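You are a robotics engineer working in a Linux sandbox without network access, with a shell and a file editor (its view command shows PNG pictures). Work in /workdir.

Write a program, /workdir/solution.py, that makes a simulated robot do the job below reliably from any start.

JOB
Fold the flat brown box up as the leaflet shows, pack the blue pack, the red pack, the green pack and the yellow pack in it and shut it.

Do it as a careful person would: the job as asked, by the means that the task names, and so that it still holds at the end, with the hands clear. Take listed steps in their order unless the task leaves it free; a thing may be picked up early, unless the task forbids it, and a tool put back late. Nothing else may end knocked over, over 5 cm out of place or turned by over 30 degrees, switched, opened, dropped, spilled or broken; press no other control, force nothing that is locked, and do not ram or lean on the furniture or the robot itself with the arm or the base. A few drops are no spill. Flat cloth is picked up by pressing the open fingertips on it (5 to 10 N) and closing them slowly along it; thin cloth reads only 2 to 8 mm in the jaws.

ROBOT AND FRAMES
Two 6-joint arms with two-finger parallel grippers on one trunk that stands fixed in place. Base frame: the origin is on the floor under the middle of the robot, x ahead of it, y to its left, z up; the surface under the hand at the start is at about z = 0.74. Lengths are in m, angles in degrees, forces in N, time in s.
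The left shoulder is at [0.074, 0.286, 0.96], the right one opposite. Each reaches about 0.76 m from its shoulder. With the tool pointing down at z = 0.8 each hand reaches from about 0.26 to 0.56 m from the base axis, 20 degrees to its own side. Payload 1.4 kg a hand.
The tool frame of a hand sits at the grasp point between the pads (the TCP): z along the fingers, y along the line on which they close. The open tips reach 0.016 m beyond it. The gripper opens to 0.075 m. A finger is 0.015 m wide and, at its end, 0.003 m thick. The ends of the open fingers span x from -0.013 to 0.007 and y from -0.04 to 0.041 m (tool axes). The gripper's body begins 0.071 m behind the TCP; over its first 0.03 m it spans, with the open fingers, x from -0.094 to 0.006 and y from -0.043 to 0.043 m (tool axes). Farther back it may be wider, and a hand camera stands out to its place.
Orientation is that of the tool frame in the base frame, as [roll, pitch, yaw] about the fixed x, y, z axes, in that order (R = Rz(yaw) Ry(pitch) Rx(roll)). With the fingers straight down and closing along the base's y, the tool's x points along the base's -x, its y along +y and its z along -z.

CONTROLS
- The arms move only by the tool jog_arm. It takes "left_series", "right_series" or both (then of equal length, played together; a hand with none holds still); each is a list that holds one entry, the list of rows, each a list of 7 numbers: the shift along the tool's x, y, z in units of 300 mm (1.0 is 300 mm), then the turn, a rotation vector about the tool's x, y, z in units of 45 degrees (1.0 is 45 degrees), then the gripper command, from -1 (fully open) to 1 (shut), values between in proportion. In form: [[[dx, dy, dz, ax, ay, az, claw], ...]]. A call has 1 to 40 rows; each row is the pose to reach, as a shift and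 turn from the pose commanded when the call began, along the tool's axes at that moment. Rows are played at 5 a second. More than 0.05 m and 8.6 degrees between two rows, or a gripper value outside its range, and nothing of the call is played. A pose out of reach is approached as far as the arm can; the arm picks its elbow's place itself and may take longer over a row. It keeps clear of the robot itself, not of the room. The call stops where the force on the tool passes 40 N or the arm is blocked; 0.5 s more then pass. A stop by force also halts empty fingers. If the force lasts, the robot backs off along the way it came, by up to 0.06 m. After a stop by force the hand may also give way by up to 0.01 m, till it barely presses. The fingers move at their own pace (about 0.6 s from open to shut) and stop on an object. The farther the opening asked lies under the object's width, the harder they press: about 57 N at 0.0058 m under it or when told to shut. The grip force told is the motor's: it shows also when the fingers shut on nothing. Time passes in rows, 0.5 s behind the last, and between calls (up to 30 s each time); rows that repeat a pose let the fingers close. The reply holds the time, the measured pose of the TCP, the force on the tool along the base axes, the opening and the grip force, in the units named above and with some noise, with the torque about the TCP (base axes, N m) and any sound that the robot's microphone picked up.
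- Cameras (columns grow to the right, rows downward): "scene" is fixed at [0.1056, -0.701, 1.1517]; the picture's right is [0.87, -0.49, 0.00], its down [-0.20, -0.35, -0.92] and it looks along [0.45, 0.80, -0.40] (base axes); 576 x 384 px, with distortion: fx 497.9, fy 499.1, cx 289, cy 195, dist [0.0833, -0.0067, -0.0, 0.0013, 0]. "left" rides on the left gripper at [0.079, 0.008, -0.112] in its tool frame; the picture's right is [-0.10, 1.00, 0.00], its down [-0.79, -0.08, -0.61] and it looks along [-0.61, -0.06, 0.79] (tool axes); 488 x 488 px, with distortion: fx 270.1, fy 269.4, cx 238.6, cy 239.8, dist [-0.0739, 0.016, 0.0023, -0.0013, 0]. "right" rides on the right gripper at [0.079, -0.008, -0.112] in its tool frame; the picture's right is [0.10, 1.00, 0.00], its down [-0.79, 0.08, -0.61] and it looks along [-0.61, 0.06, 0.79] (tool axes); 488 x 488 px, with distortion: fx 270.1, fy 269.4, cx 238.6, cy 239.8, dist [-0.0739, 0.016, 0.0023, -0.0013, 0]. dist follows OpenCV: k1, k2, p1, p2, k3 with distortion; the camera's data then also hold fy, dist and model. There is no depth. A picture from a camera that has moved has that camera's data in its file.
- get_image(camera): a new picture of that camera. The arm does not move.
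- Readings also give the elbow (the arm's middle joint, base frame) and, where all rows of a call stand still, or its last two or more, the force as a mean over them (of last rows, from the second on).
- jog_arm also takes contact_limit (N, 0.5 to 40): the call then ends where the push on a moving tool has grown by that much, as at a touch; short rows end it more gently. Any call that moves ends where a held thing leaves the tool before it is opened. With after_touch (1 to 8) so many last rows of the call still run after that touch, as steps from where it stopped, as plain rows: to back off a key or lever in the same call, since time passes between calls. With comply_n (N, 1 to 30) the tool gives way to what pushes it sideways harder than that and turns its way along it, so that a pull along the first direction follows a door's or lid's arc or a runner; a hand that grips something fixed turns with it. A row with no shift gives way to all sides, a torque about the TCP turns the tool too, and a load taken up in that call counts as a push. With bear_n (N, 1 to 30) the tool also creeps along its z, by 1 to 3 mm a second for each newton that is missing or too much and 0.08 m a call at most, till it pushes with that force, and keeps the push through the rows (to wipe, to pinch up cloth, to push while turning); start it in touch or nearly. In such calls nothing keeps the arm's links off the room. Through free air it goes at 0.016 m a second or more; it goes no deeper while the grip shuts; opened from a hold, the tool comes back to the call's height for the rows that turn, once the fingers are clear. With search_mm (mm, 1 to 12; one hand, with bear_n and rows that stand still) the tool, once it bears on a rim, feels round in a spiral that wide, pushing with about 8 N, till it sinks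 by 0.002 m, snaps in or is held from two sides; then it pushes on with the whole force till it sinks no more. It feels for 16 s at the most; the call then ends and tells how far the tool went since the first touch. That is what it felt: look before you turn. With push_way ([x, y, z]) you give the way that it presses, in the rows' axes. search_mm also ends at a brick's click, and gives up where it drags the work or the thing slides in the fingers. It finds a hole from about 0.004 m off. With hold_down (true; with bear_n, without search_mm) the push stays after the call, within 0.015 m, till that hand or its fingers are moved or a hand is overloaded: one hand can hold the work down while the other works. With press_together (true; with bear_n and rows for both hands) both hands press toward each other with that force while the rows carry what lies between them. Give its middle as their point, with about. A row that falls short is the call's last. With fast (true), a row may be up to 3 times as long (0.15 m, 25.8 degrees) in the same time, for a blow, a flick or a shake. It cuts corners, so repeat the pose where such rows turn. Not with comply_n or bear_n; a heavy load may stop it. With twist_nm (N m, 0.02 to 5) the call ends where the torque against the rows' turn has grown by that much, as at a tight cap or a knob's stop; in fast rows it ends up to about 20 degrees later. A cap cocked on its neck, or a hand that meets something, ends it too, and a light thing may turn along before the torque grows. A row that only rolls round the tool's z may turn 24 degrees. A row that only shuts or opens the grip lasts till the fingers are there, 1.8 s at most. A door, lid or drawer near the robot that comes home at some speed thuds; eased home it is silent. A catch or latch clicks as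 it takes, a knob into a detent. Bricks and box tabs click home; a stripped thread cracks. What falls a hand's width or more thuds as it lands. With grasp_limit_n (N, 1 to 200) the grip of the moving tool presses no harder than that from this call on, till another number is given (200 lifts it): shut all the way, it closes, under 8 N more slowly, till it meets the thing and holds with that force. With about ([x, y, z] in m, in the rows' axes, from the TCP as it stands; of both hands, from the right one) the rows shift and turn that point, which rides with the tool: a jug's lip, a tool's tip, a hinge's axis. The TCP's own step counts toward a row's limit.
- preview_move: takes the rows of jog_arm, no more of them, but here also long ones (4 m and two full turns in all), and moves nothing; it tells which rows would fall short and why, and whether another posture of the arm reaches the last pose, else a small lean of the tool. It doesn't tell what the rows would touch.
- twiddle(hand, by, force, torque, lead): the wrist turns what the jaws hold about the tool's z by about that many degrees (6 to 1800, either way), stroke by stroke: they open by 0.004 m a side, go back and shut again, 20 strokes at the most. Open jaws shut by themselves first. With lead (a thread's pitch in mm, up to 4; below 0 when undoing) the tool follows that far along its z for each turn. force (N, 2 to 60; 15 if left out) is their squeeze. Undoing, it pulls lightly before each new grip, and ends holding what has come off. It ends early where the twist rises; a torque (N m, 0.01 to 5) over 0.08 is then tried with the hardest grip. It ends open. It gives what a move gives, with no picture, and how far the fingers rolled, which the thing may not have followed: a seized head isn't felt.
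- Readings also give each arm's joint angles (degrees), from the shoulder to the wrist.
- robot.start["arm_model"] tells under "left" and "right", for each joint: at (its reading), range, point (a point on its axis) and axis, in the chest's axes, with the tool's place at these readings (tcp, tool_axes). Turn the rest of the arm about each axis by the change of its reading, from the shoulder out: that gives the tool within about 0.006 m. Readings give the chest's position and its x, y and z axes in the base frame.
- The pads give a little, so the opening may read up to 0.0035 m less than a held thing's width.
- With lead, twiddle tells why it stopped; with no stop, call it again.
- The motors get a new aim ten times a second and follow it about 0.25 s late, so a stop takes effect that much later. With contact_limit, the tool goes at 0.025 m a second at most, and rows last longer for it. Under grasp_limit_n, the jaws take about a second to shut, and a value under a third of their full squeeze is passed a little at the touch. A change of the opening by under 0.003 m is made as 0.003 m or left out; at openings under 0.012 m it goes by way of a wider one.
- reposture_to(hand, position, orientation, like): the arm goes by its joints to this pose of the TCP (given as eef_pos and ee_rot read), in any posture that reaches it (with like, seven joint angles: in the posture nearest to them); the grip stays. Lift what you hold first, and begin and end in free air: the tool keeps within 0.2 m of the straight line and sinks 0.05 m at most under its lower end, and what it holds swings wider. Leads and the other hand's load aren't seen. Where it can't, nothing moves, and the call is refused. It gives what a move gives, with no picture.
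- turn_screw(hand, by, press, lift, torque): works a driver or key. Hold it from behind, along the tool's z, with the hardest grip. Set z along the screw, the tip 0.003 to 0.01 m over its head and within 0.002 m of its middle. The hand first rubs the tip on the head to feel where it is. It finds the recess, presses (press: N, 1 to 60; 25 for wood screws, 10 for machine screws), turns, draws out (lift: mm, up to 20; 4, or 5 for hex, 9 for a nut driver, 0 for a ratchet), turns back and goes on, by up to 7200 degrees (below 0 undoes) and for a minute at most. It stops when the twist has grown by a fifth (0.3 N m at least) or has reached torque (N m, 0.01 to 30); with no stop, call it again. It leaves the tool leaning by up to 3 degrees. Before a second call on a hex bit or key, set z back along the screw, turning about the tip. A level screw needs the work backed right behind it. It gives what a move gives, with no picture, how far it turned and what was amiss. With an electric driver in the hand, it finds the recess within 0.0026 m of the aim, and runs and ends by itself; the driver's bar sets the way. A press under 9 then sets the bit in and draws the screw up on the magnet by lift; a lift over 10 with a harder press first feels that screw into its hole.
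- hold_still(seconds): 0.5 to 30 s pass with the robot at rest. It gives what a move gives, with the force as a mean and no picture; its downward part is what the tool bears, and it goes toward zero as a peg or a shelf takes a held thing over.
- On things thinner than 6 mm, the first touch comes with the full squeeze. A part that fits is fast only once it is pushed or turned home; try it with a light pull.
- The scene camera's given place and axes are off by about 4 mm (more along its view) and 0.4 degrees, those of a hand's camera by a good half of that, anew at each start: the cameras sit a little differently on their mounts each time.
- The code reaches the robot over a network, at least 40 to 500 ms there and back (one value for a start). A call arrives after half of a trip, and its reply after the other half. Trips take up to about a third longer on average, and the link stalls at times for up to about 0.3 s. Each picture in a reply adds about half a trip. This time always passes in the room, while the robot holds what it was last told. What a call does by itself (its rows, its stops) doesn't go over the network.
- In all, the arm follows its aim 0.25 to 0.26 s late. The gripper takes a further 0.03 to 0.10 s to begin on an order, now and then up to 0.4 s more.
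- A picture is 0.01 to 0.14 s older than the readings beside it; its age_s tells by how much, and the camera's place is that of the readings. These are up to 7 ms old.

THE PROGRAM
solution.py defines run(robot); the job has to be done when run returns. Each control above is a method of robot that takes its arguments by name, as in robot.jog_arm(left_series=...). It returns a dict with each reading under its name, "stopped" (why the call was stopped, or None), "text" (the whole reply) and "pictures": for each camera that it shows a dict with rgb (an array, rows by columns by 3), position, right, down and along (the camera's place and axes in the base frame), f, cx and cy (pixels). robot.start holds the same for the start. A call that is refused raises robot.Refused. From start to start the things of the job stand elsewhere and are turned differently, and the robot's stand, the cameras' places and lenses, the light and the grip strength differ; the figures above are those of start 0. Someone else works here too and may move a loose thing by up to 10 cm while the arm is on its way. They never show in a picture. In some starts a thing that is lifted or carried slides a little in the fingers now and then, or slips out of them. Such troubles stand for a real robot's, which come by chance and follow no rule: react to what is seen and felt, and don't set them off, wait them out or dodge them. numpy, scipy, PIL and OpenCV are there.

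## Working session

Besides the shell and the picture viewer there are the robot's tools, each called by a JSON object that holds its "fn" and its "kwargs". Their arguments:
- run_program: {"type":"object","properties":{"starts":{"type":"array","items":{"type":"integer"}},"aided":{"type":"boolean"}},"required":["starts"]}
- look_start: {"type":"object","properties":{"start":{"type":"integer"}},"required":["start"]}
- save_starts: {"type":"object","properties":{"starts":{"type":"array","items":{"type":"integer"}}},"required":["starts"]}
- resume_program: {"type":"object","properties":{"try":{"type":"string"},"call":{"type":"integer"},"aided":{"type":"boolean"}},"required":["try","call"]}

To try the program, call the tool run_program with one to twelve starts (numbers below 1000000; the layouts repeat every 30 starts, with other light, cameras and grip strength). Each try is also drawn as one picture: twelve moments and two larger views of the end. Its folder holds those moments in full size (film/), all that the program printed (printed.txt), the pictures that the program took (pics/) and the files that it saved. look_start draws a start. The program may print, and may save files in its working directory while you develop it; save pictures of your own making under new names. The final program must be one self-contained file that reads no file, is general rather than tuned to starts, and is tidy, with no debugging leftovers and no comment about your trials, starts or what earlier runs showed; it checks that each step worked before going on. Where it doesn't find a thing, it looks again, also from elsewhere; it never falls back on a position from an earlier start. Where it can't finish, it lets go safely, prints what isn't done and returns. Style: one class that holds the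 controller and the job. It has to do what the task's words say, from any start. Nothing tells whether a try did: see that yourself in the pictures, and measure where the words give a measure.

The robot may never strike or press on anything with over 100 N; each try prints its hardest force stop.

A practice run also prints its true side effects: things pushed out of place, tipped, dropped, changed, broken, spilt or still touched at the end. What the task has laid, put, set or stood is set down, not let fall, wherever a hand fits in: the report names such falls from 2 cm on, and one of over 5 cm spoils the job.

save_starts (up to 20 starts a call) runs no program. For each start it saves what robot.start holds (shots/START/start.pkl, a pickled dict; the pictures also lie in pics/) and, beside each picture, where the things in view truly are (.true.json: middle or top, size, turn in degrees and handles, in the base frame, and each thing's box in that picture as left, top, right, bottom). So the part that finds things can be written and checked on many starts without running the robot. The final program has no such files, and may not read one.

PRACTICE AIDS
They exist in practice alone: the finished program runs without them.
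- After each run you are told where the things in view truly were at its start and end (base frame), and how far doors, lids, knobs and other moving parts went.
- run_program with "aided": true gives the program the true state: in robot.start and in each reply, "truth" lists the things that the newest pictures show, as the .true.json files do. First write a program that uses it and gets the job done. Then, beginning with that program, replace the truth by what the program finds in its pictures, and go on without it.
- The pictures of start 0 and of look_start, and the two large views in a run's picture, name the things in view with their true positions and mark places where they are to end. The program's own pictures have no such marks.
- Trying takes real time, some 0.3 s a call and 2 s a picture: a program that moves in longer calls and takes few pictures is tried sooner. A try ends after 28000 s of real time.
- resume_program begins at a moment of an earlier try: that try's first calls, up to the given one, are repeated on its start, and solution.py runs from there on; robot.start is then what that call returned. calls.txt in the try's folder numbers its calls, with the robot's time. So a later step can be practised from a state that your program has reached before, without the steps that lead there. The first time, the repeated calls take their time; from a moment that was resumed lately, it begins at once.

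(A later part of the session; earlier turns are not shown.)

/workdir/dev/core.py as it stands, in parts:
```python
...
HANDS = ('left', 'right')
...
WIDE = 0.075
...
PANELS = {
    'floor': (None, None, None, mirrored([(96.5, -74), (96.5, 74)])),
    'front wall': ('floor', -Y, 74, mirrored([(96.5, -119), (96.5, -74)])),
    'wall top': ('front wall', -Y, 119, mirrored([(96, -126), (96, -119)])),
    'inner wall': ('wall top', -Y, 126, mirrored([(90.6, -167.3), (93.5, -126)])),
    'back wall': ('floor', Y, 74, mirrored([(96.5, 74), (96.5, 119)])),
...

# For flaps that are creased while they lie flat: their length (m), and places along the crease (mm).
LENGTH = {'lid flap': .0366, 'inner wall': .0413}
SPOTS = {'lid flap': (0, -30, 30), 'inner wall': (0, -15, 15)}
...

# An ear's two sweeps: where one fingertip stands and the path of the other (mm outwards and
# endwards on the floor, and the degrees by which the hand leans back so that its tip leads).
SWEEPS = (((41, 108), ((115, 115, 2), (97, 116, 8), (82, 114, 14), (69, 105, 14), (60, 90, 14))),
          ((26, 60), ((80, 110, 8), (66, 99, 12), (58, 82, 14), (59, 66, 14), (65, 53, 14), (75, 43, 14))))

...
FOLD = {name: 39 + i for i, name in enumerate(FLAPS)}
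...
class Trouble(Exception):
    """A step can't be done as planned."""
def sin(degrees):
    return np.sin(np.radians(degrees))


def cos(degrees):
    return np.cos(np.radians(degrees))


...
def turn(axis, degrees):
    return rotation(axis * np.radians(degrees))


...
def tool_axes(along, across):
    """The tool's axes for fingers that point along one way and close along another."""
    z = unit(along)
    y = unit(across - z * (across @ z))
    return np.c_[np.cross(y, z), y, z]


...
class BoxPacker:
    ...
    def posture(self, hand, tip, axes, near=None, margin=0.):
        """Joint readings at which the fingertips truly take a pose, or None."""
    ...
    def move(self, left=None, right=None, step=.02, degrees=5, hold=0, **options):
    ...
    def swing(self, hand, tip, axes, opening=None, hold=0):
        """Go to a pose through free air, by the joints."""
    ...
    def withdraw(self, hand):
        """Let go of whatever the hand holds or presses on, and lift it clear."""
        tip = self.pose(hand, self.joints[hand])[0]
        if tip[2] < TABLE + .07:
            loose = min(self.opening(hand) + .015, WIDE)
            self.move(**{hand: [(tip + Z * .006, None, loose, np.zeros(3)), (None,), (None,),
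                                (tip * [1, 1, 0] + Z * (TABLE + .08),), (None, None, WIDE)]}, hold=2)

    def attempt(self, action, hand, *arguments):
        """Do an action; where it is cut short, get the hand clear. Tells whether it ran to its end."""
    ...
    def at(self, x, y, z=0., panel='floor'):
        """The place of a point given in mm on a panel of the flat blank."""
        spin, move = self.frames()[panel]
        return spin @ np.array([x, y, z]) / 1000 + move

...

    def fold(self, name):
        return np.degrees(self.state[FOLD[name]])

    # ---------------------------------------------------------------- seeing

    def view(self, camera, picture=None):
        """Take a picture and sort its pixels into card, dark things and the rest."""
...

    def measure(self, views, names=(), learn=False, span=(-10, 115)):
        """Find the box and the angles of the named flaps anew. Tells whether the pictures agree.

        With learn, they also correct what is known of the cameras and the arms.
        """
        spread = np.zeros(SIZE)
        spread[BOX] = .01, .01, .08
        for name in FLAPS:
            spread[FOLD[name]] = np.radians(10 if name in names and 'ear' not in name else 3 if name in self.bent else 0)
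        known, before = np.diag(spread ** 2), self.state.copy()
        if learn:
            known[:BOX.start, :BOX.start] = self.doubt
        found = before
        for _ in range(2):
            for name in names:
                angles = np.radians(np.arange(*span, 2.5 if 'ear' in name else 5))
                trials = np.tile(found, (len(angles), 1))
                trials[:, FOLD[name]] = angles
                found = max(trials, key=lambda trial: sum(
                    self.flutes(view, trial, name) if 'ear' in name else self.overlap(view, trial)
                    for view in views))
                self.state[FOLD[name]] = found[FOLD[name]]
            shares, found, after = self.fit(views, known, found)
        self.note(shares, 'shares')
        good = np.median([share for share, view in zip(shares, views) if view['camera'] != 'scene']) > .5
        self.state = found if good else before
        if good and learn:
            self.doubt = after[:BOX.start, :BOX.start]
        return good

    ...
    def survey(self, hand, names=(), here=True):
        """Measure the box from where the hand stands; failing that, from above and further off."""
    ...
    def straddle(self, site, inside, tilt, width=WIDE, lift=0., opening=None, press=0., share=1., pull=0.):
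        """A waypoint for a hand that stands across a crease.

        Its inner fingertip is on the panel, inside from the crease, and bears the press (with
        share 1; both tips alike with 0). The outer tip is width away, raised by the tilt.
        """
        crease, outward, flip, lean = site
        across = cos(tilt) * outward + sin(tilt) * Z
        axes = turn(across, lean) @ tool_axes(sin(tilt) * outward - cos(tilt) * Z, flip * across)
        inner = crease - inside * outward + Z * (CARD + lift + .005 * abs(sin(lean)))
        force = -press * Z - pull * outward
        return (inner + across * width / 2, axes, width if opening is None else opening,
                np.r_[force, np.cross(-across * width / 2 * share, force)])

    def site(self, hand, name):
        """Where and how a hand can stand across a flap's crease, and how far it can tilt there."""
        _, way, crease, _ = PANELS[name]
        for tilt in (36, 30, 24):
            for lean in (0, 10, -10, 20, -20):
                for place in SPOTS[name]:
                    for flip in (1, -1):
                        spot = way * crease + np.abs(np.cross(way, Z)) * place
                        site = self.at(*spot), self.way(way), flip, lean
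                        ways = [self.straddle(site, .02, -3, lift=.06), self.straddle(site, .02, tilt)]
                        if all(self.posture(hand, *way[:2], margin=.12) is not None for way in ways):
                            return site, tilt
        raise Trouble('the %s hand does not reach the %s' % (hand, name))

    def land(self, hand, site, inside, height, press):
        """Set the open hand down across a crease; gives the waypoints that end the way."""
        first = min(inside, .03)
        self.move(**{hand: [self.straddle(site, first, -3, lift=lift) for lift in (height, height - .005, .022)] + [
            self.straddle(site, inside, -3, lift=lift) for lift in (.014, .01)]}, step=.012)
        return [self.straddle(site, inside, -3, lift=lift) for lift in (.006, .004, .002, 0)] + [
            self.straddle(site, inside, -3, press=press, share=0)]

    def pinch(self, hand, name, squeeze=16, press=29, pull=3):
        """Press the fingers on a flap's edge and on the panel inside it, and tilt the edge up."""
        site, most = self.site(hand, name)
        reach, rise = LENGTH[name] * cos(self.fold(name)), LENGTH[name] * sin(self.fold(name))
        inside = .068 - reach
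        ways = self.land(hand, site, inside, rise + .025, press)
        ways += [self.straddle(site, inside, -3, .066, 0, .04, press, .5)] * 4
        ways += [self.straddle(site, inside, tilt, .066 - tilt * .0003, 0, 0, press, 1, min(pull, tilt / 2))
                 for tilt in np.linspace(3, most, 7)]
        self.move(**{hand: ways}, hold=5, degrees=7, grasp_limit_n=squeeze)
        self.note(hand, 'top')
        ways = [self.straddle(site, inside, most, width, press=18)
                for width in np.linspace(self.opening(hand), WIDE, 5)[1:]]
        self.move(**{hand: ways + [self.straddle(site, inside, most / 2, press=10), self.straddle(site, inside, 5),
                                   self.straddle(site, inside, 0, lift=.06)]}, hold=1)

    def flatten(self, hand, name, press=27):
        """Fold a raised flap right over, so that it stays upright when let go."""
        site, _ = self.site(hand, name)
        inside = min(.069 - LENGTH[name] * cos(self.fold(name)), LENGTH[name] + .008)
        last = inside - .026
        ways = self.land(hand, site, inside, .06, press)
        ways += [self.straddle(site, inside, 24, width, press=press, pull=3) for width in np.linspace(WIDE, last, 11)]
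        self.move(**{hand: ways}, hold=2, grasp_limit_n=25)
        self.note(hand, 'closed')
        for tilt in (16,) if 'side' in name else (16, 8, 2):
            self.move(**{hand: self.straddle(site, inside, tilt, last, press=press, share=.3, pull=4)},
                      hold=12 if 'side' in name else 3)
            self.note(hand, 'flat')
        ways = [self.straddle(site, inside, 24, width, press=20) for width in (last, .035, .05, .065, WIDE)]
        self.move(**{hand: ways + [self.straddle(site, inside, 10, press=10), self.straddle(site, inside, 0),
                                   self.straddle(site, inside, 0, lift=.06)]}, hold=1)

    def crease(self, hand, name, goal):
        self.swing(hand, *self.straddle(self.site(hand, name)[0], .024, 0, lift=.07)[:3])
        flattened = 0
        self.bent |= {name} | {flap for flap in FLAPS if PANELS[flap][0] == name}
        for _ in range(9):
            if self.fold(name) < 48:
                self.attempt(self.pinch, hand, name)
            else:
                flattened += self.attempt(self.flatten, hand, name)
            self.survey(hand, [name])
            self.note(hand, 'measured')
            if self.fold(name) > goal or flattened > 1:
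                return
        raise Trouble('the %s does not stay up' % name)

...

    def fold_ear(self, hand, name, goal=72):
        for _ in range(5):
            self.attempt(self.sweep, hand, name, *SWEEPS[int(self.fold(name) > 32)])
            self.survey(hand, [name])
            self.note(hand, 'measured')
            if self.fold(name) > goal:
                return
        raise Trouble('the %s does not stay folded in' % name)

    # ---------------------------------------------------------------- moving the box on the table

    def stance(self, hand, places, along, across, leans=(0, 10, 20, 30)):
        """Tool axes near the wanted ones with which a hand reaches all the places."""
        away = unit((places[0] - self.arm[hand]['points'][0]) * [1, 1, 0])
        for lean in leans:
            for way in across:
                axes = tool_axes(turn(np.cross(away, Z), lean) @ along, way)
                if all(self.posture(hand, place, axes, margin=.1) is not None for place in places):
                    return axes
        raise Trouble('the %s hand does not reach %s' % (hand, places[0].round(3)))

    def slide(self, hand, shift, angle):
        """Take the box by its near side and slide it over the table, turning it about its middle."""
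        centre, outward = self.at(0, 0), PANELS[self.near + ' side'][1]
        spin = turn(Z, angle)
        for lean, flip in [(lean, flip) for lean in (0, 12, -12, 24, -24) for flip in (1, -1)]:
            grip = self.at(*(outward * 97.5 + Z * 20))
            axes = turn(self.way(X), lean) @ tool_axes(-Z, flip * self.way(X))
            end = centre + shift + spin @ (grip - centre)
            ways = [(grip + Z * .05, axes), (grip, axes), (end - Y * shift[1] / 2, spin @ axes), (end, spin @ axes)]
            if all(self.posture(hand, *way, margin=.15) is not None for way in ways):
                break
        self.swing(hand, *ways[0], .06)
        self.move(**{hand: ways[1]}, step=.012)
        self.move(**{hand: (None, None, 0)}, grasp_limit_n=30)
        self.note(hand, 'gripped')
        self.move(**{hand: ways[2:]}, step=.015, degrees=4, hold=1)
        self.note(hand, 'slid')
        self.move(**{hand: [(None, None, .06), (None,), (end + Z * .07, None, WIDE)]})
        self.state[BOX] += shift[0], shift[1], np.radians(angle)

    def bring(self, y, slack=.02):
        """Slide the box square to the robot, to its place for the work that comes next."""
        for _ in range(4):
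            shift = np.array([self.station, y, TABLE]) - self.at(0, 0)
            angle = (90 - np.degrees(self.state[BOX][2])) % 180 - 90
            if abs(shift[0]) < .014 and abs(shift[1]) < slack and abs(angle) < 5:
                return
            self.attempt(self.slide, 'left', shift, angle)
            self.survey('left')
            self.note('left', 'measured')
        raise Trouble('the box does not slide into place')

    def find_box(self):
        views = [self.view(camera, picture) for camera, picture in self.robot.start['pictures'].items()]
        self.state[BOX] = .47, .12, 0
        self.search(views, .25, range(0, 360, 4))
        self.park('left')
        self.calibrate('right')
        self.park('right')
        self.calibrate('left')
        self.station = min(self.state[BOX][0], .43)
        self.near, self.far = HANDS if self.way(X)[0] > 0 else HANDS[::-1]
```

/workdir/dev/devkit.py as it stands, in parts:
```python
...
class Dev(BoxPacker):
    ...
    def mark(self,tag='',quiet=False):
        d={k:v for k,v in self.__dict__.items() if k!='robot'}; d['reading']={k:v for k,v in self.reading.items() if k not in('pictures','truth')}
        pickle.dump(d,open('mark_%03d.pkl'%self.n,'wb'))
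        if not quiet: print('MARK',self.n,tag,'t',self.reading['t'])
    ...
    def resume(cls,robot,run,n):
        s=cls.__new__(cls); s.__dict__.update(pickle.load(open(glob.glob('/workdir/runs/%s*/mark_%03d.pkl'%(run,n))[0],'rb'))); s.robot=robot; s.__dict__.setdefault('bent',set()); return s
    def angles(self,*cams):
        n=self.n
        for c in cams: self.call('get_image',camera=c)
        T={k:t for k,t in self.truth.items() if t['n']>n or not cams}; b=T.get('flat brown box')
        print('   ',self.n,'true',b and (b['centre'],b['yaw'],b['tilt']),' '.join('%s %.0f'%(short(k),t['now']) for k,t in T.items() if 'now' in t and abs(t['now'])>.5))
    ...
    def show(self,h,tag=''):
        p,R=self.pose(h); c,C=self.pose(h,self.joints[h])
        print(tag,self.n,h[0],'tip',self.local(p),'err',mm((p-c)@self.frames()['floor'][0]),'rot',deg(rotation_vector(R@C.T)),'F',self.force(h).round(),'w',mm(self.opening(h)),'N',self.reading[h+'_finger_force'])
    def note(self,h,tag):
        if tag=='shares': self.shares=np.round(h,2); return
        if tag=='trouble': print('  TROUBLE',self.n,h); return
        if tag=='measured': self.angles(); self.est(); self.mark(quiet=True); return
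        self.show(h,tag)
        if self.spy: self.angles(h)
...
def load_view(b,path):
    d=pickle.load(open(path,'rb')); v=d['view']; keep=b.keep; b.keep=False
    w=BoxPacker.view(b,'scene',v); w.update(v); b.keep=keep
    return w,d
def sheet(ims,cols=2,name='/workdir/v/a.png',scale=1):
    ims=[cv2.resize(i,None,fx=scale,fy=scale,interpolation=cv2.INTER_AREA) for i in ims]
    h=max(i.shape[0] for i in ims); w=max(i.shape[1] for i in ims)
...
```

```bash
cd /workdir/dev; python3 - <<'E'
s=open('core.py').read()
a=s.index("# For flaps that are creased"); b=s.index("# An ear's two sweeps")
s=s[:a]+'''# For flaps that are creased on the table: the crease's distance (mm), the flap's length (m), and
# places along the crease (mm).
CREASES = {'lid flap': (257, .0366, (0, -30, 30)), 'inner wall': (122.5, .045, (-22,)),
           'front wall': (74, .051, (-15,))}
for _side in HANDS:
    CREASES[_side + ' side'] = 96.5, .0448, (0, -25, 25, -50, 50)
    CREASES[_side + ' lid wing'] = 92, .0368, (200, 185, 215)

'''+s[b:]
s=s.replace('''        _, way, crease, _ = PANELS[name]
        for tilt in (36, 30, 24):
            for lean in (0, 10, -10, 20, -20):
                for place in SPOTS[name]:
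                    for flip in (1, -1):
                        spot = way * crease + np.abs(np.cross(way, Z)) * place
''','''        way, (crease, _, places) = PANELS[name][1], CREASES[name]
        along = Y if way[0] else PANELS[self.far + ' side'][1]
        for tilt in (36, 30, 24):
            for lean in (0, 10, -10, 20, -20):
                for place in places:
                    for flip in (1, -1):
                        spot = way * crease + along * place
''')
s=s.replace('''        force = -press * Z - pull * outward
''','''        force = press * (.06 * X - Z) - pull * outward
''')
s=s.replace('''        reach, rise = LENGTH[name] * cos(self.fold(name)), LENGTH[name] * sin(self.fold(name))
        inside = .068 - reach
        ways = self.land(hand, site, inside, rise + .025, press)
        ways += [self.straddle(site, inside, -3, .066, 0, .04, press, .5)] * 4
        ways += [self.straddle(site, inside, tilt, .066 - tilt * .0003, 0, 0, press, 1, min(pull, tilt / 2))
''','''        inside = .068 - CREASES[name][1] * cos(self.fold(name))
        least = .043 if name == 'front wall' else 0
        ways = self.land(hand, site, inside, .065, press)
        ways += [self.straddle(site, inside, -3, .066, 0, .043, press, .5)] * 4
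        ways += [self.straddle(site, inside, tilt, .066 - tilt * .0003, 0, least, press, 1, min(pull, tilt / 2))
''')
s=s.replace('''        inside = min(.069 - LENGTH[name] * cos(self.fold(name)), LENGTH[name] + .008)
''','''        length = CREASES[name][1]
        inside = min(.069 - length * cos(self.fold(name)), length + .008)
''')
s=s.replace("""if PANELS[flap][0] == name}
""","""if PANELS[flap][0] == name}
        if name == 'inner wall':
            self.bent.add('wall top')
""")
s=s.replace('''    def fold(self, name):
        return np.degrees(self.state[FOLD[name]])
''','''    def fold(self, name):
        """A flap's angle in degrees; the inner wall's takes in the narrow wall top's."""
        return np.degrees(self.state[FOLD[name]] + (self.state[FOLD['wall top']] if name == 'inner wall' else 0))
''')
s=s.replace('''                trials[:, FOLD[name]] = angles
''','''                moved = [FOLD[name]] + [FOLD['wall top']] * (name == 'inner wall')
                trials[:, moved] = angles[:, None] / len(moved)
''').replace("self.state[FOLD[name]] = found[FOLD[name]]","self.state[moved] = found[moved]").replace("span=(-10, 115)","span=(-10, 125)")
a=s.index("    def fold_ear"); b=s.index("    # ---------------------------------------------------------------- moving the box")
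s=s[:a]+'''    def fold_ear(self, hand, name, goal=72):
        for _ in range(5):
            if self.fold(name) < 32:
                self.square(hand, PANELS[name][0])
            self.attempt(self.sweep, hand, name, *SWEEPS[int(self.fold(name) > 32)])
            self.survey(hand, [name])
            self.note(hand, 'measured')
            if self.fold(name) > goal:
                return
        raise Trouble('the %s does not stay folded in' % name)

    def square(self, hand, side):
        """Set a side upright again that leans out."""
        if self.fold(side) < 78:
            self.attempt(self.slide, hand, side, np.zeros(3), 0)
            self.survey(hand, [side])
            self.note(hand, 'measured')

'''+s[b:]
s=s.replace('''    def slide(self, hand, shift, angle):
        """Take the box by its near side and slide it over the table, turning it about its middle."""
        centre, outward = self.at(0, 0), PANELS[self.near + ' side'][1]''','''    def slide(self, hand, side, shift, angle):
        """Take the box by a side and slide it over the table, turning it about its middle."""
        centre, outward = self.at(0, 0), PANELS[side][1]''')
s=s.replace("self.move(**{hand: (None, None, 0)}, grasp_limit_n=30)","self.move(**{hand: (None, None, 0)}, hold=7, grasp_limit_n=30)")
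s=s.replace("""            self.attempt(self.slide, 'left', shift, angle)
            self.survey('left')""","""            self.attempt(self.slide, 'left', self.near + ' side', shift, angle)
            self.survey('left', [self.near + ' side'])""")
s=s.replace("((26, 60), ((80, 110, 8)","((29, 62), ((84, 112, 8)").replace("(65, 53, 14), (75, 43, 14))","(65, 53, 14), (73, 45, 14))")
a=s.index("    def find_box")
s=s[:a]+'''    # ---------------------------------------------------------------- the front wall

    def pin(self, hand, y, way, press=14, lean=35):
        """Hold the floor down with the fingertips, the hand leaning one way."""
        spot = self.at(0, y, 3)
        along = -cos(lean) * Z - sin(lean) * way
        axes = self.stance(hand, [spot + Z * .07, spot], along, (way, -way))
        self.swing(hand, spot + Z * .08, axes, .004)
        self.move(**{hand: [(spot + Z * lift,) for lift in (.07, .012, .006, .002)]
                     + [(spot, None, None, press * (.06 * X - Z))]}, step=.012, hold=1)

    def roll(self, hand):
        """Push the front wall upright, the inner wall down behind it, and squeeze the two together."""
        def waypoint(out, up, tilt, width, opening=None, push=0.):
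            outward = self.way(-Y)
            across = cos(tilt) * outward - sin(tilt) * Z
            axes = turn(across, lean) @ tool_axes(-sin(tilt) * outward - cos(tilt) * Z, flip * across)
            return (self.at(0, -74 - out, up) - across * width / 2, axes,
                    width if opening is None else opening, -push * outward)

        for lean, flip in [(lean * sign, flip) for lean in (0, 10, 20, 30, 38) for sign in (1, -1) for flip in (1, -1)]:
            if all(self.posture(hand, *waypoint(*way)[:2], margin=.1) is not None
                   for way in ((40, 75, 30, WIDE), (0, 41, 30, WIDE), (0, 12, 0, .01))):
                break
        print('lean', lean, flip)
        self.swing(hand, *waypoint(40, 75, 30, WIDE)[:3], hold=2)
        self.measure([self.view(hand)], ['front wall'])
        self.note(hand, 'measured')
        out = 51 * cos(self.fold('front wall')) + 8
        self.move(**{hand: [waypoint(out, 70, 30, WIDE), waypoint(out, 38 * sin(self.fold('front wall')), 30, WIDE)]},
                  step=.012)
        self.note(hand, 'down')
        self.move(**{hand: [waypoint(40 * cos(angle) + 1.5, 40 * sin(angle), 30, WIDE, push=push)
                            for angle, push in ((60, 1), (75, 2.5), (90, 4.5))]}, step=.006, hold=2)
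        self.note(hand, 'upright')
        for way in ((41, 30, .034), (31, 24, .031), (22, 16, .028), (14, 8, .022), (12, 0, .014)):
            self.move(**{hand: waypoint(1.5, *way, push=3)}, step=.005, degrees=3, hold=2, grasp_limit_n=45)
            self.note(hand, 'roll')
        self.move(**{hand: waypoint(1.5, 12, 0, .01, 0)}, hold=7)
        self.note(hand, 'squeezed')
        self.move(**{hand: [waypoint(1.5, 12, 0, .01, .04)] * 3 + [waypoint(1.5, 75, 10, .01, .04), (None, None, WIDE)]})

'''+s[a:]
open('core.py','w').write(s)
E
cat > ../solution.py <<'E'
import sys; sys.path.insert(0,'/workdir/dev')
from devkit import *
def run(robot):
    out(); b=Dev.resume(robot,'039_start14',149)
    b.fold_ear('left','right front ear')
    for side in ('left side','right side'): b.square('left',side)
    b.mark('ears')
    print('== IW'); b.crease('left','inner wall',88); print(b.last_site)
    print('== FW'); b.crease('left','front wall',42); print(b.last_site)
    b.bring(.19); b.mark('before roll')
    b.pin('left',40,b.way(Y)); b.show('left','pin')
    b.roll('right'); b.angles('right')
    b.withdraw('left'); b.angles('left')
E
```

```text
(no output)
```

{"fn": "resume_program", "kwargs": {"try": "039_start14", "call": 149, "aided": true}}

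```text
start 14: the program ran to its end; ended at 489 s after 118 calls; force stops 0; side effects: none; picture: runs/040_start14/film.png
truly, at the start (base frame, m): flat brown box middle [0.405, 0.094, 0.741], turned -2.0 degrees; blue pack middle [0.277, -0.298, 0.755], turned -61.0 degrees; flat brown box inside top [0.405, 0.095, 0.743], turned -2.0 degrees; red pack middle [0.456, -0.223, 0.754], turned 81.0 degrees; green pack middle [0.317, -0.181, 0.75], turned 179.0 degrees; yellow pack middle [0.385, -0.183, 0.749], turned 22.0 degrees; flat brown box left side middle [0.285, 0.097, 0.741], turned to 0.0 degrees (shut 90.0, open 0.0); flat brown box left front ear middle [0.282, -0.002, 0.741], turned to -0.0 degrees (shut 90.0, open 0.0); flat brown box left back ear middle [0.289, 0.194, 0.741], turned to 0.0 degrees (shut 90.0, open 0.0); flat brown box front wall middle [0.402, -0.003, 0.741], turned to -0.0 degrees (shut 90.0, open 0.0); flat brown box wall top middle [0.401, -0.029, 0.741], turned to -0.0 degrees (shut 90.0, open 0.0); flat brown box inner wall middle [0.4, -0.054, 0.741], turned to 0.0 degrees (shut 90.0, open 0.0); flat brown box back wall middle [0.408, 0.19, 0.741], turned to -0.0 degrees (shut 90.0, open 0.0); flat brown box left lid wing middle [0.302, 0.288, 0.741], turned to 0.0 degrees (shut 90.0, open 0.0); flat brown box right side middle [0.524, 0.09, 0.741], turned to 0.0 degrees (shut 90.0, open 0.0); flat brown box right front ear middle [0.52, -0.009, 0.741], turned to -0.0 degrees (shut 90.0, open 0.0)
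truly, at the end (base frame, m): flat brown box middle [0.407, 0.195, 0.742], turned -1.0 degrees; blue pack middle [0.277, -0.298, 0.755], turned -61.0 degrees; flat brown box inside top [0.407, 0.197, 0.743], turned -1.0 degrees; red pack middle [0.456, -0.223, 0.754], turned 81.0 degrees; green pack middle [0.317, -0.181, 0.75], turned 179.0 degrees; yellow pack middle [0.385, -0.183, 0.749], turned 22.0 degrees; flat brown box inner wall middle [0.406, 0.109, 0.793], turned to 91.2 degrees (shut 90.0, open 0.0); flat brown box wall top middle [0.405, 0.091, 0.78], turned to 10.4 degrees (shut 90.0, open 0.0); flat brown box front wall middle [0.406, 0.107, 0.759], turned to 51.3 degrees (shut 90.0, open 0.0); flat brown box left front ear middle [0.335, 0.122, 0.767], turned to 82.5 degrees (shut 90.0, open 0.0); flat brown box right front ear middle [0.478, 0.119, 0.768], turned to 80.7 degrees (shut 90.0, open 0.0); flat brown box left back ear middle [0.334, 0.271, 0.767], turned to 80.7 degrees (shut 90.0, open 0.0); flat brown box back wall middle [0.408, 0.292, 0.742], turned to -0.0 degrees (shut 90.0, open 0.0); flat brown box right back ear middle [0.483, 0.27, 0.767], turned to 78.2 degrees (shut 90.0, open 0.0); flat brown box left side middle [0.308, 0.196, 0.764], turned to 83.5 degrees (shut 90.0, open 0.0); flat brown box right side middle [0.507, 0.194, 0.764], turned to 81.6 degrees (shut 90.0, open 0.0)
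truly, parts that move: flat brown box left side turns from 90 (shut) to 0 (open) degrees: 0 at the start, 0 to 145.6 on the way, 83.5 at the end; flat brown box left front ear turns from 90 (shut) to 0 (open) degrees: -0 at the start, -20.7 to 148 on the way, 82.5 at the end; flat brown box left back ear turns from 90 (shut) to 0 (open) degrees: 0 at the start, -21.1 to 146.7 on the way, 80.7 at the end; flat brown box front wall turns from 90 (shut) to 0 (open) degrees: -0 at the start, -0.1 to 92.2 on the way, 51.3 at the end; flat brown box wall top turns from 90 (shut) to 0 (open) degrees: -0 at the start, -0 to 25.2 on the way, 10.4 at the end; flat brown box inner wall turns from 90 (shut) to 0 (open) degrees: 0 at the start, 0 to 154.7 on the way, 91.2 at the end; flat brown box back wall turns from 90 (shut) to 0 (open) degrees: -0 at the start, -0.1 to 0.6 on the way, -0 at the end; flat brown box left lid wing turns from 90 (shut) to 0 (open) degrees: 0 at the start, 0 to 0.1 on the way, 0.1 at the end
```

```bash
cd /workdir; ./o
```

```text
#### /workdir/runs/040_start14
gripped 152 l tip [92.9 -0.  19.2] err [0. 0. 0.] rot [0. 0. 0.] F [-0.  0.  1.] w 5.1 N 0.5
    153 true ([0.39, 0.269, 0.741], -2.0, 0) LBE 81 LFE 82 RS 83 RBE 79
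slid 154 l tip [96.   0.6 19.8] err [0. 0. 0.] rot [0. 0. 0.] F [-2.  0.  0.] w 2.3 N 31.8
    155 true ([0.397, 0.266, 0.742], -1.0, 0) LBE 81 LFE 82 RS 90 RBE 79
    158 true ([0.397, 0.266, 0.742], -1.0, 0) LBE 81 LFE 82 LS 71 RS 82 RBE 79
    est [0.93 0.99] [0.3958 0.266 ] -0.7 LS 72 LFE 82 LBE 81 RS 82 RBE 77
swept 161 l tip [  44.9 -102.7   -0.4] err [-5.6 -3.7 -5.4] rot [-0.9  1.1  0.2] F [-3.  1. 21.] w 26.4 N 0.2
    162 true ([0.398, 0.266, 0.742], -1.0, 0) LBE 81 LFE 82 LS 71 RFE 74 RS 82 RBE 79
    165 true ([0.397, 0.267, 0.742], -1.0, 0) LBE 81 LFE 82 LS 71 RFE 39 RS 78 RBE 79
    est [0.96 0.99] [0.3965 0.2655] -0.7 LS 68 LFE 84 LBE 81 RS 79 RFE 41 RBE 77
swept 168 l tip [ 44.3 -55.4   0.5] err [-6.7 -1.9 -5. ] rot [-0.2  1.2 -0.2] F [-2.  1. 22.] w 47.5 N 0.0
    169 true ([0.398, 0.266, 0.742], -1.0, 0) LBE 81 LFE 82 LS 71 RFE 139 RS 73 RBE 79
    172 true ([0.398, 0.266, 0.742], -1.0, 0) LBE 81 LFE 82 LS 71 RFE 77 RS 72 RBE 79
    est [0.82 0.9 ] [0.3977 0.2651] -0.7 LS 65 LFE 83 LBE 81 RS 75 RFE 81 RBE 78
gripped 175 l tip [-104.2    1.5   16.4] err [0. 0. 0.] rot [0. 0. 0.] F [0. 0. 1.] w 10.4 N 0.7
    176 true ([0.399, 0.266, 0.741], 0.0, 0) LBE 81 LFE 82 LS 84 RFE 77 RBE 79
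slid 177 l tip [-94.6  -0.4  21.9] err [0. 0. 0.] rot [0. 0. 0.] F [-0. -0. -1.] w 2.3 N 31.8
    178 true ([0.403, 0.263, 0.745], -1.0, 1) LBE 81 LFE 82 LS 88 RFE 77 RBE 79
    181 true ([0.403, 0.263, 0.742], -1.0, 0) LBE 81 LFE 82 LS 84 RFE 77 RS 72 RBE 79
    est [0.92 0.94] [0.3994 0.2641] -0.9 LS 85 LFE 83 LBE 81 RS 73 RFE 78 RBE 78
gripped 184 l tip [97.  -0.3 20.5] err [0. 0. 0.] rot [0. 0. 0.] F [-0. -0.  0.] w 10.4 N 0.2
    185 true ([0.395, 0.264, 0.741], -2.0, 0) LBE 81 LFE 82 RFE 77 RS 82 RBE 79
slid 186 l tip [95.4  0.5 21.6] err [0. 0. 0.] rot [0. 0. 0.] F [-2.  0.  0.] w 2.3 N 31.8
    187 true ([0.399, 0.263, 0.742], -1.0, 0) LBE 81 LFE 82 RFE 77 RS 89 RBE 79
    190 true ([0.399, 0.264, 0.742], -1.0, 0) LBE 81 LFE 82 LS 83 RFE 77 RS 82 RBE 79
    est [0.95 0.97] [0.3977 0.2636] -1.2 LS 84 LFE 83 LBE 81 RS 82 RFE 78 RBE 78
MARK 190 ears t 355.4
== IW
top 193 l tip [ -21.4 -128.2   16. ] err [ 0.6 -6.4 -3.2] rot [-1.8 -0.5 -0.1] F [-2. -5. 29.] w 52.4 N 9.6
    194 true ([0.399, 0.263, 0.742], -1.0, 0) LBE 81 IW 45 WT 12 LFE 82 LS 83 RFE 77 RS 82 RBE 79
    197 true ([0.4, 0.264, 0.742], -1.0, 0) LBE 81 IW 19 WT 6 LFE 82 LS 83 RFE 77 RS 82 RBE 79
    est [0.72 0.92] [0.3966 0.2625] -1.1 WT 12 IW 5 LS 84 LFE 83 LBE 81 RS 84 RFE 78 RBE 78
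top 199 l tip [ -20.6 -109.9    6.4] err [  1.4  11.8 -12.9] rot [ 2.9 -0.9  0.3] F [-1. -2. 28.] w 23.0 N 0.1
    200 true ([0.4, 0.262, 0.742], -1.0, 0) LBE 81 IW 107 WT 16 LFE 82 LS 83 RFE 77 RS 82 RBE 79
    203 true ([0.4, 0.262, 0.742], -1.0, 0) LBE 81 IW 55 WT 6 LFE 82 LS 83 RFE 77 RS 82 RBE 79
    est [0.78 0.99] [0.3964 0.2587] -1.1 WT 26 IW 64 LS 84 LFE 83 LBE 80 RS 84 RFE 78 RBE 77
closed 205 l tip [-22.4 -80.3   4.1] err [-0.4  3.5 -3.7] rot [ 1.  -0.2  0.2] F [-1. -3. 29.] w 23.0 N 0.2
    206 true ([0.4, 0.262, 0.742], -1.0, 0) LBE 81 IW 149 WT 15 LFE 82 LS 83 RFE 81 RS 81 RBE 79
flat 207 l tip [-22.  -79.5   2.4] err [ 0.   4.9 -3.8] rot [ 0.7 -0.1  0.1] F [-2. -3. 23.] w 22.4 N 0.0
    208 true ([0.4, 0.262, 0.742], -1.0, 0) LBE 81 IW 155 WT 15 LFE 82 LS 83 RFE 81 RS 81 RBE 79
flat 209 l tip [-21.6 -80.3   1. ] err [ 0.4  4.4 -3.6] rot [0.6 0.3 0. ] F [-2. -2. 26.] w 21.9 N 0.0
    210 true ([0.4, 0.262, 0.742], -1.0, 0) LBE 81 IW 155 WT 24 LFE 82 LS 83 RFE 77 RS 81 RBE 79
flat 211 l tip [-22.1 -80.9   1.4] err [-0.1  3.9 -2.1] rot [-0.9  0.9 -0.1] F [-2. -0. 28.] w 23.9 N 1.7
    212 true ([0.4, 0.262, 0.742], -1.0, 0) LBE 81 IW 155 WT 25 LFE 82 LS 83 RFE 77 RS 81 RBE 79
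    215 true ([0.399, 0.262, 0.742], -1.0, 0) LBE 81 IW 91 WT 10 LFE 82 LS 83 RFE 77 RS 76 RBE 79
    est [0.97 0.97] [0.3951 0.2597] -1.1 WT 42 IW 101 LS 85 LFE 83 LBE 80 RS 79 RFE 77 RBE 78
(array([ -22. , -122.5,    0. ]), (-1, 0), 36)
== FW
top 218 l tip [-16.8 -83.6  16.1] err [-1.8 -4.3 -3.1] rot [-0.9  0.3 -0.6] F [-3. -5. 29.] w 54.9 N 9.6
    219 true ([0.4, 0.262, 0.741], -1.0, 0) LBE 81 IW 94 WT 15 LFE 82 FW 46 LS 83 RFE 80 RS 76 RBE 79
    222 true ([0.4, 0.263, 0.742], -1.0, 0) LBE 81 IW 91 WT 10 LFE 82 FW 21 LS 83 RFE 77 RS 76 RBE 79
    est [0.86 0.9 ] [0.3964 0.262 ] -1.2 FW 1 WT 44 IW 107 LS 85 LFE 83 LBE 80 RS 78 RFE 77 RBE 78
top 224 l tip [-14.6 -79.4  12.5] err [ 0.4 -0.1 -6.7] rot [ 0.1 -0.3 -0.6] F [-2. -5. 27.] w 42.9 N 8.6
    225 true ([0.401, 0.267, 0.741], -1.0, 0) LBE 81 IW 84 WT 10 LFE 87 FW 76 LS 81 RFE 88 RS 76 RBE 78
    228 true ([0.401, 0.267, 0.742], -1.0, 0) LBE 81 IW 84 WT 10 LFE 82 FW 35 LS 81 RFE 77 RS 76 RBE 78
    est [0.98 0.99] [0.3969 0.2654] -1.0 FW 33 WT 38 IW 97 LS 83 LFE 83 LBE 80 RS 78 RFE 78 RBE 77
top 230 l tip [-10.2 -67.9  11.2] err [ 4.8  3.1 -8. ] rot [ 2.8 -0.3 -0. ] F [-3. -5. 28.] w 43.3 N 0.1
    231 true ([0.401, 0.265, 0.741], -1.0, 0) LBE 81 IW 80 WT 12 LFE 101 FW 92 LS 80 RFE 99 RS 79 RBE 78
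    234 true ([0.401, 0.265, 0.742], -1.0, 0) LBE 81 IW 80 WT 10 LFE 82 FW 46 LS 80 RFE 77 RS 79 RBE 78
    est [0.98 0.97] [0.3972 0.2631] -1.0 FW 46 WT 36 IW 92 LS 82 LFE 83 LBE 80 RS 79 RFE 78 RBE 77
(array([-15., -74.,   0.]), (-1, 0), 36)
gripped 237 l tip [-103.6    2.7   19.2] err [0. 0. 0.] rot [0. 0. 0.] F [0. 0. 0.] w 19.9 N 0.0
    238 true ([0.399, 0.268, 0.742], -2.0, 0) LBE 81 IW 82 WT 10 LFE 82 FW 46 LS 80 RFE 77 RBE 78
slid 239 l tip [-89.8 -74.1  19.1] err [0. 0. 0.] rot [0. 0. 0.] F [-1.  1.  1.] w 2.3 N 32.1
    240 true ([0.406, 0.195, 0.742], -1.0, 0) LBE 81 IW 82 WT 10 LFE 87 FW 46 LS 90 RFE 77 RS 79 RBE 78
    243 true ([0.406, 0.195, 0.742], -1.0, 0) LBE 81 IW 82 WT 10 LFE 82 FW 46 LS 84 RFE 77 RS 79 RBE 78
    est [0.77 0.94] [0.4021 0.1974] -0.2 FW 45 WT 35 IW 91 LS 90 LFE 82 LBE 80 RS 79 RFE 78 RBE 77
MARK 243 before roll t 454.1
pin 245 l tip [-0.1 41.4  1.4] err [-0.1  1.4 -1.6] rot [ 0.6 -0.3 -0. ] F [-4.  2. 17.] w 3.4 N 0.1
lean 20 -1
    247 true ([0.407, 0.194, 0.741], -1.0, 0) LBE 81 IW 82 WT 10 LFE 82 FW 45 LS 84 RFE 77 RS 80 RBE 78
    est [0.99] [0.4029 0.191 ] -0.7 FW 46 WT 36 IW 93 LS 90 LFE 82 LBE 80 RS 80 RFE 78 RBE 78
down 248 r tip [ -0.2 -90.5  44.3] err [0. 0. 0.] rot [0. 0. 0.] F [-0.  0.  0.] w 75.0 N 0.1
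    249 true ([0.407, 0.194, 0.741], -1.0, 0) LBE 81 IW 82 WT 10 LFE 82 FW 45 LS 84 RFE 77 RS 80 RBE 78
upright 250 r tip [  1.2 -37.9  64.3] err [1.2 5.1 5.5] rot [ 1.4 -0.7  0.4] F [-1. -5.  0.] w 75.0 N 0.2
    251 true ([0.407, 0.194, 0.741], -1.0, 0) LBE 81 IW 82 WT 10 LFE 91 FW 91 LS 82 RFE 92 RS 80 RBE 78
roll 252 r tip [ -0.2 -56.3  50.6] err [-0.2  4.5  1.1] rot [ 0.8 -0.2  0.7] F [ 1. -0. -0.] w 33.6 N 0.9
    253 true ([0.407, 0.194, 0.741], -1.0, 0) LBE 81 IW 82 WT 10 LFE 89 FW 88 LS 81 RFE 89 RS 80 RBE 78
roll 254 r tip [  1.5 -56.1  48.5] err [ 1.5  5.2 11.2] rot [ 1.3 -0.4  0.5] F [-3. -5.  2.] w 30.8 N 0.9
    255 true ([0.407, 0.194, 0.741], -1.0, 0) LBE 81 IW 82 WT 10 LFE 92 FW 91 LS 81 RFE 92 RS 80 RBE 78
roll 256 r tip [  2.2 -56.6  44.4] err [ 2.2  5.5 18.5] rot [ 1.9 -0.7  0.4] F [-3. -7.  5.] w 28.1 N 1.1
    257 true ([0.407, 0.195, 0.741], -1.0, 0) LBE 81 IW 94 WT 10 LFE 92 FW 91 LS 81 RFE 92 RS 80 RBE 78
roll 258 r tip [  2.4 -57.6  42.8] err [ 2.4  7.  27.3] rot [ 2.  -0.7  0.8] F [-4. -8.  7.] w 23.8 N 8.7
    259 true ([0.407, 0.195, 0.741], -1.0, 0) LBE 81 IW 104 WT 11 LFE 91 FW 91 LS 81 RFE 91 RS 81 RBE 78
roll 260 r tip [  2.5 -60.8  43. ] err [ 2.5  7.7 31. ] rot [ 2.6 -0.6  0.4] F [-4. -8.  8.] w 19.2 N 37.1
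    261 true ([0.407, 0.195, 0.741], -1.0, 0) LBE 81 IW 114 WT 12 LFE 91 FW 91 LS 83 RFE 91 RS 83 RBE 78
squeezed 262 r tip [  3.5 -65.1  42.3] err [0. 0. 0.] rot [0. 0. 0.] F [-1. -0.  8.] w 12.7 N 46.3
    263 true ([0.407, 0.195, 0.741], -1.0, 0) LBE 81 IW 123 WT 18 LFE 90 FW 90 LS 85 RFE 90 RS 85 RBE 78
    265 true ([0.407, 0.195, 0.741], -1.0, 0) LBE 81 IW 91 WT 10 LFE 82 FW 51 LS 84 RFE 81 RS 82 RBE 78
    267 true ([0.407, 0.195, 0.742], -1.0, 0) LBE 81 IW 91 WT 10 LFE 82 FW 51 LS 84 RFE 81 RS 82 RBE 78
```

```bash
cd /workdir/dev; ls ../runs/040_start14/view_* | tr '\n' ' ' | sed 's#../runs/040_start14/view_##g'; cat > an8.py <<'E'
from devkit import *
b=Dev.resume(None,'040_start14',243); b.keep=False
ims=[]
for n,c in ((196,'left'),(202,'left'),(214,'left'),(221,'left'),(247,'right')):
    v,d=load_view(b,'/workdir/runs/040_start14/view_%03d_%s.pkl'%(n,c))
    ims.append(v['rgb'][...,::-1])
f=sorted(glob.glob('/workdir/runs/040_start14/pics/*right.png'))
for k in (-7,-4,-2): ims.append(cv2.imread(f[k]))
sheet(ims,4)
E
python3 an8.py
```

```text
157_left.pkl 158_scene.pkl 164_left.pkl 165_scene.pkl 171_left.pkl 172_scene.pkl 180_left.pkl 181_scene.pkl 189_left.pkl 190_scene.pkl 196_left.pkl 197_scene.pkl 202_left.pkl 203_scene.pkl 214_left.pkl 215_scene.pkl 221_left.pkl 222_scene.pkl 227_left.pkl 228_scene.pkl 233_left.pkl 234_scene.pkl 242_left.pkl 243_scene.pkl 247_right.pkl 
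```

View /workdir/v/a.png

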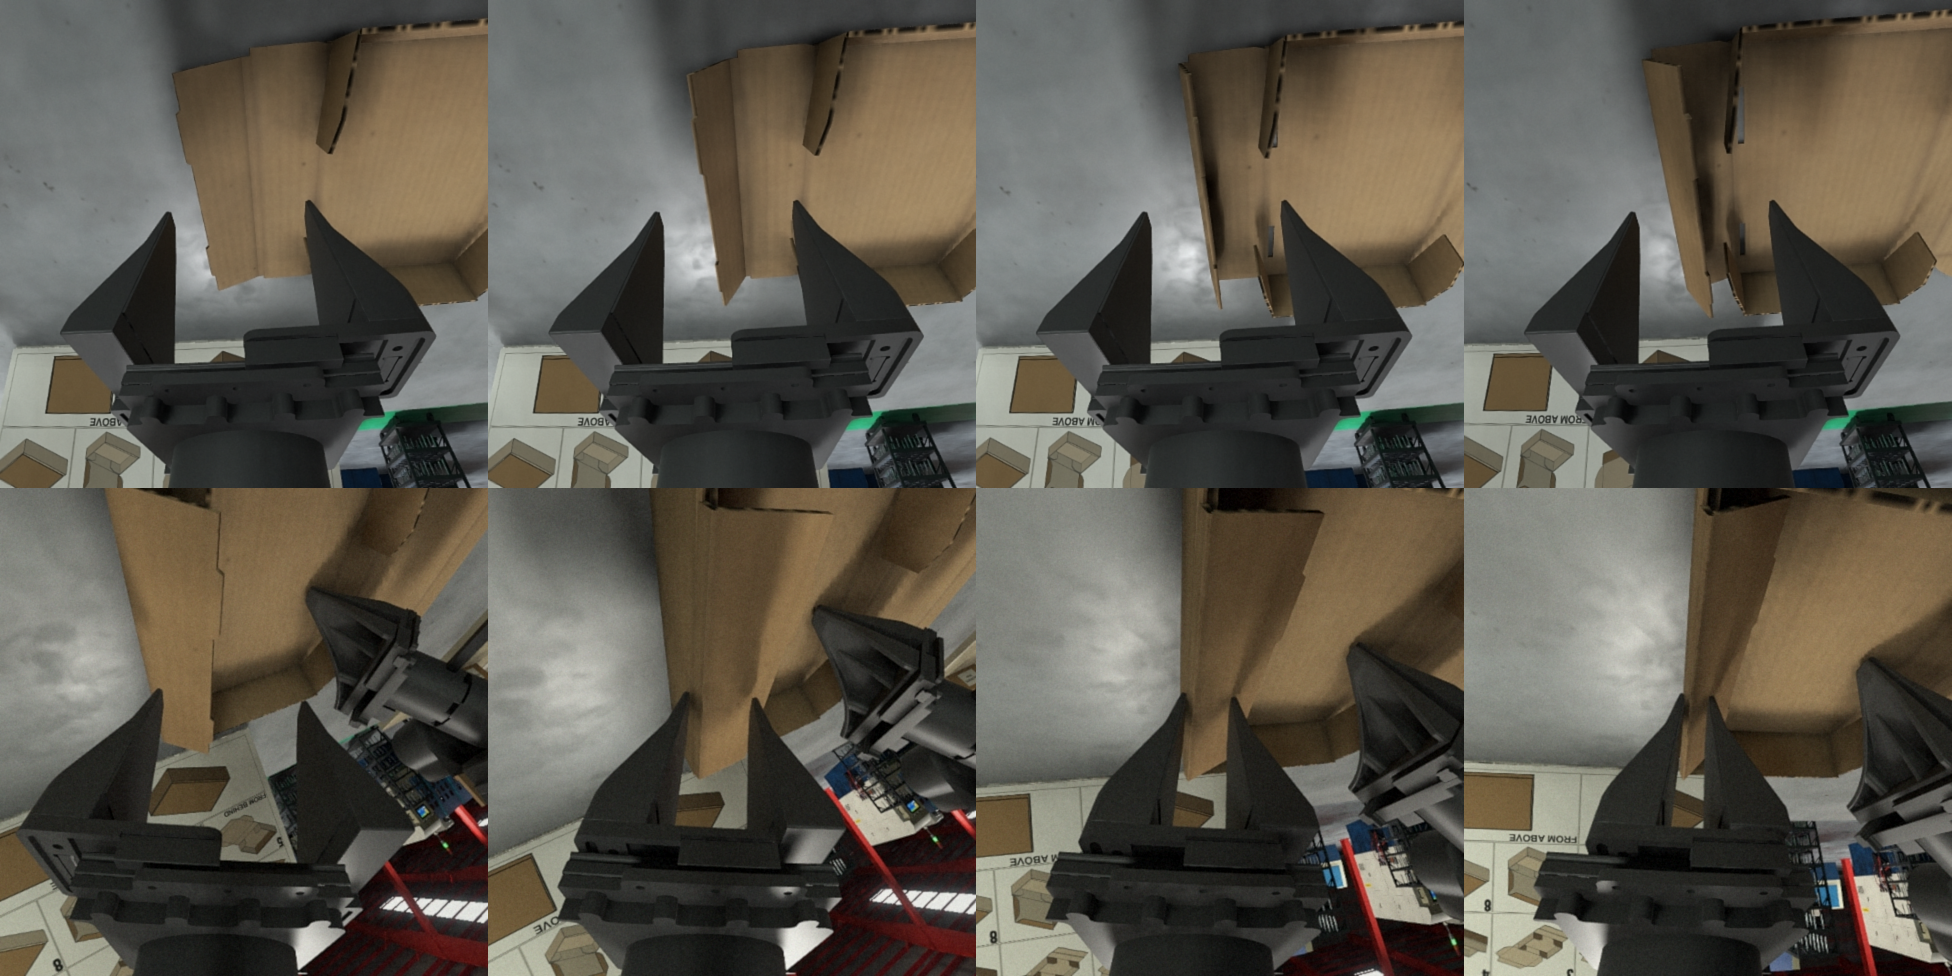

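```bash
cd /workdir/dev; python3 - <<'E'
s=open('core.py').read()
s=s.replace('''                moved = [FOLD[name]] + [FOLD['wall top']] * (name == 'inner wall')
                trials[:, moved] = angles[:, None] / len(moved)
''','''                trials[:, FOLD[name]] = angles
''').replace("self.state[moved] = found[moved]","self.state[FOLD[name]] = found[FOLD[name]]")
s=s.replace("""            self.bent.add('wall top')
""","""            self.state[FOLD['wall top']] = np.radians(7)
""")
s=s.replace("def waypoint(out, up, tilt, width, opening=None, push=0.):","def waypoint(out, up, tilt, width, opening=None, push=0., press=0.):")
s=s.replace("width if opening is None else opening, -push * outward)","width if opening is None else opening, -push * outward - press * Z)")
a=s.index("        for way in ((41, 30, .034)"); b=s.index("        self.note(hand, 'squeezed')")
s=s[:a]+'''        for *way, press in ((41, 30, .04, 0), (34, 24, .036, 7), (24, 16, .032, 11), (15, 10, .027, 14), (9, 5, .02, 16), (7, 0, .014, 16)):
            self.move(**{hand: waypoint(1.5, *way, push=2, press=press)}, step=.005, degrees=3, hold=2, grasp_limit_n=50)
            self.note(hand, 'roll')
        self.move(**{hand: waypoint(1.5, 7, 0, .01, 0, press=8)}, hold=7)
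'''+s[b:]
open('core.py','w').write(s)
E
cat > ../solution.py <<'E'
import sys; sys.path.insert(0,'/workdir/dev')
from devkit import *
def run(robot):
    out(); b=Dev.resume(robot,'040_start14',243); b.state[FOLD['wall top']]=np.radians(8); b.state[FOLD['inner wall']]=np.radians(82); b.state[FOLD['left side']]=np.radians(84); b.bent.discard('wall top')
    b.pin('left',40,b.way(Y)); b.show('left','pin')
    b.roll('right'); b.angles('right')
    b.withdraw('left'); b.angles('left'); b.mark('rolled')
E
```

```text
(no output)
```

{"fn": "resume_program", "kwargs": {"try": "040_start14", "call": 243, "aided": true}}

```text
start 14: the program ran to its end; ended at 491 s after 28 calls; force stops 0; side effects: none; picture: runs/041_start14/film.png
truly, at the start (base frame, m): flat brown box middle [0.405, 0.094, 0.741], turned -2.0 degrees; blue pack middle [0.277, -0.298, 0.755], turned -61.0 degrees; flat brown box inside top [0.405, 0.095, 0.743], turned -2.0 degrees; red pack middle [0.456, -0.223, 0.754], turned 81.0 degrees; green pack middle [0.317, -0.181, 0.75], turned 179.0 degrees; yellow pack middle [0.385, -0.183, 0.749], turned 22.0 degrees; flat brown box left side middle [0.285, 0.097, 0.741], turned to 0.0 degrees (shut 90.0, open 0.0); flat brown box left front ear middle [0.282, -0.002, 0.741], turned to -0.0 degrees (shut 90.0, open 0.0); flat brown box left back ear middle [0.289, 0.194, 0.741], turned to 0.0 degrees (shut 90.0, open 0.0); flat brown box front wall middle [0.402, -0.003, 0.741], turned to -0.0 degrees (shut 90.0, open 0.0); flat brown box wall top middle [0.401, -0.029, 0.741], turned to -0.0 degrees (shut 90.0, open 0.0); flat brown box inner wall middle [0.4, -0.054, 0.741], turned to 0.0 degrees (shut 90.0,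 open 0.0); flat brown box back wall middle [0.408, 0.19, 0.741], turned to -0.0 degrees (shut 90.0, open 0.0); flat brown box left lid wing middle [0.302, 0.288, 0.741], turned to 0.0 degrees (shut 90.0, open 0.0); flat brown box right side middle [0.524, 0.09, 0.741], turned to 0.0 degrees (shut 90.0, open 0.0); flat brown box right front ear middle [0.52, -0.009, 0.741], turned to -0.0 degrees (shut 90.0, open 0.0)
truly, at the end (base frame, m): flat brown box middle [0.398, 0.171, 0.742], turned 0.0 degrees; blue pack middle [0.277, -0.298, 0.755], turned -61.0 degrees; flat brown box inside top [0.398, 0.172, 0.743], turned 0.0 degrees; red pack middle [0.456, -0.223, 0.754], turned 81.0 degrees; green pack middle [0.317, -0.181, 0.75], turned 179.0 degrees; yellow pack middle [0.385, -0.183, 0.749], turned 22.0 degrees; flat brown box inner wall middle [0.398, 0.088, 0.789], turned to 89.4 degrees (shut 90.0, open 0.0); flat brown box wall top middle [0.398, 0.068, 0.78], turned to 23.3 degrees (shut 90.0, open 0.0); flat brown box front wall middle [0.398, 0.083, 0.759], turned to 51.8 degrees (shut 90.0, open 0.0); flat brown box left front ear middle [0.327, 0.096, 0.767], turned to 82.5 degrees (shut 90.0, open 0.0); flat brown box right front ear middle [0.469, 0.096, 0.767], turned to 81.5 degrees (shut 90.0, open 0.0); flat brown box right back ear middle [0.472, 0.247, 0.767], turned to 77.8 degrees (shut 90.0, open 0.0); flat brown box left side middle [0.299, 0.171, 0.764], turned to 83.5 degrees (shut 90.0, open 0.0); flat brown box right side middle [0.497, 0.171, 0.764], turned to 82.6 degrees (shut 90.0, open 0.0); flat brown box back wall middle [0.398, 0.268, 0.741], turned to -0.0 degrees (shut 90.0, open 0.0); flat brown box left back ear middle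 [0.323, 0.246, 0.767], turned to 80.6 degrees (shut 90.0, open 0.0)
truly, parts that move: flat brown box left side turns from 90 (shut) to 0 (open) degrees: 0 at the start, 0 to 89.8 on the way, 83.5 at the end; flat brown box left front ear turns from 90 (shut) to 0 (open) degrees: -0 at the start, -0 to 101.3 on the way, 82.5 at the end; flat brown box left back ear turns from 90 (shut) to 0 (open) degrees: 0 at the start, 0 to 81.2 on the way, 80.6 at the end; flat brown box front wall turns from 90 (shut) to 0 (open) degrees: -0 at the start, -0.1 to 92.2 on the way, 51.8 at the end; flat brown box wall top turns from 90 (shut) to 0 (open) degrees: -0 at the start, -0 to 57.1 on the way, 23.3 at the end; flat brown box inner wall turns from 90 (shut) to 0 (open) degrees: 0 at the start, 0 to 154.7 on the way, 89.4 at the end; flat brown box back wall turns from 90 (shut) to 0 (open) degrees: -0 at the start, -0.5 to 5.3 on the way, -0 at the end; flat brown box left lid wing turns from 90 (shut) to 0 (open) degrees: 0 at the start, 0 to 0.1 on the way, 0.1 at the end
```

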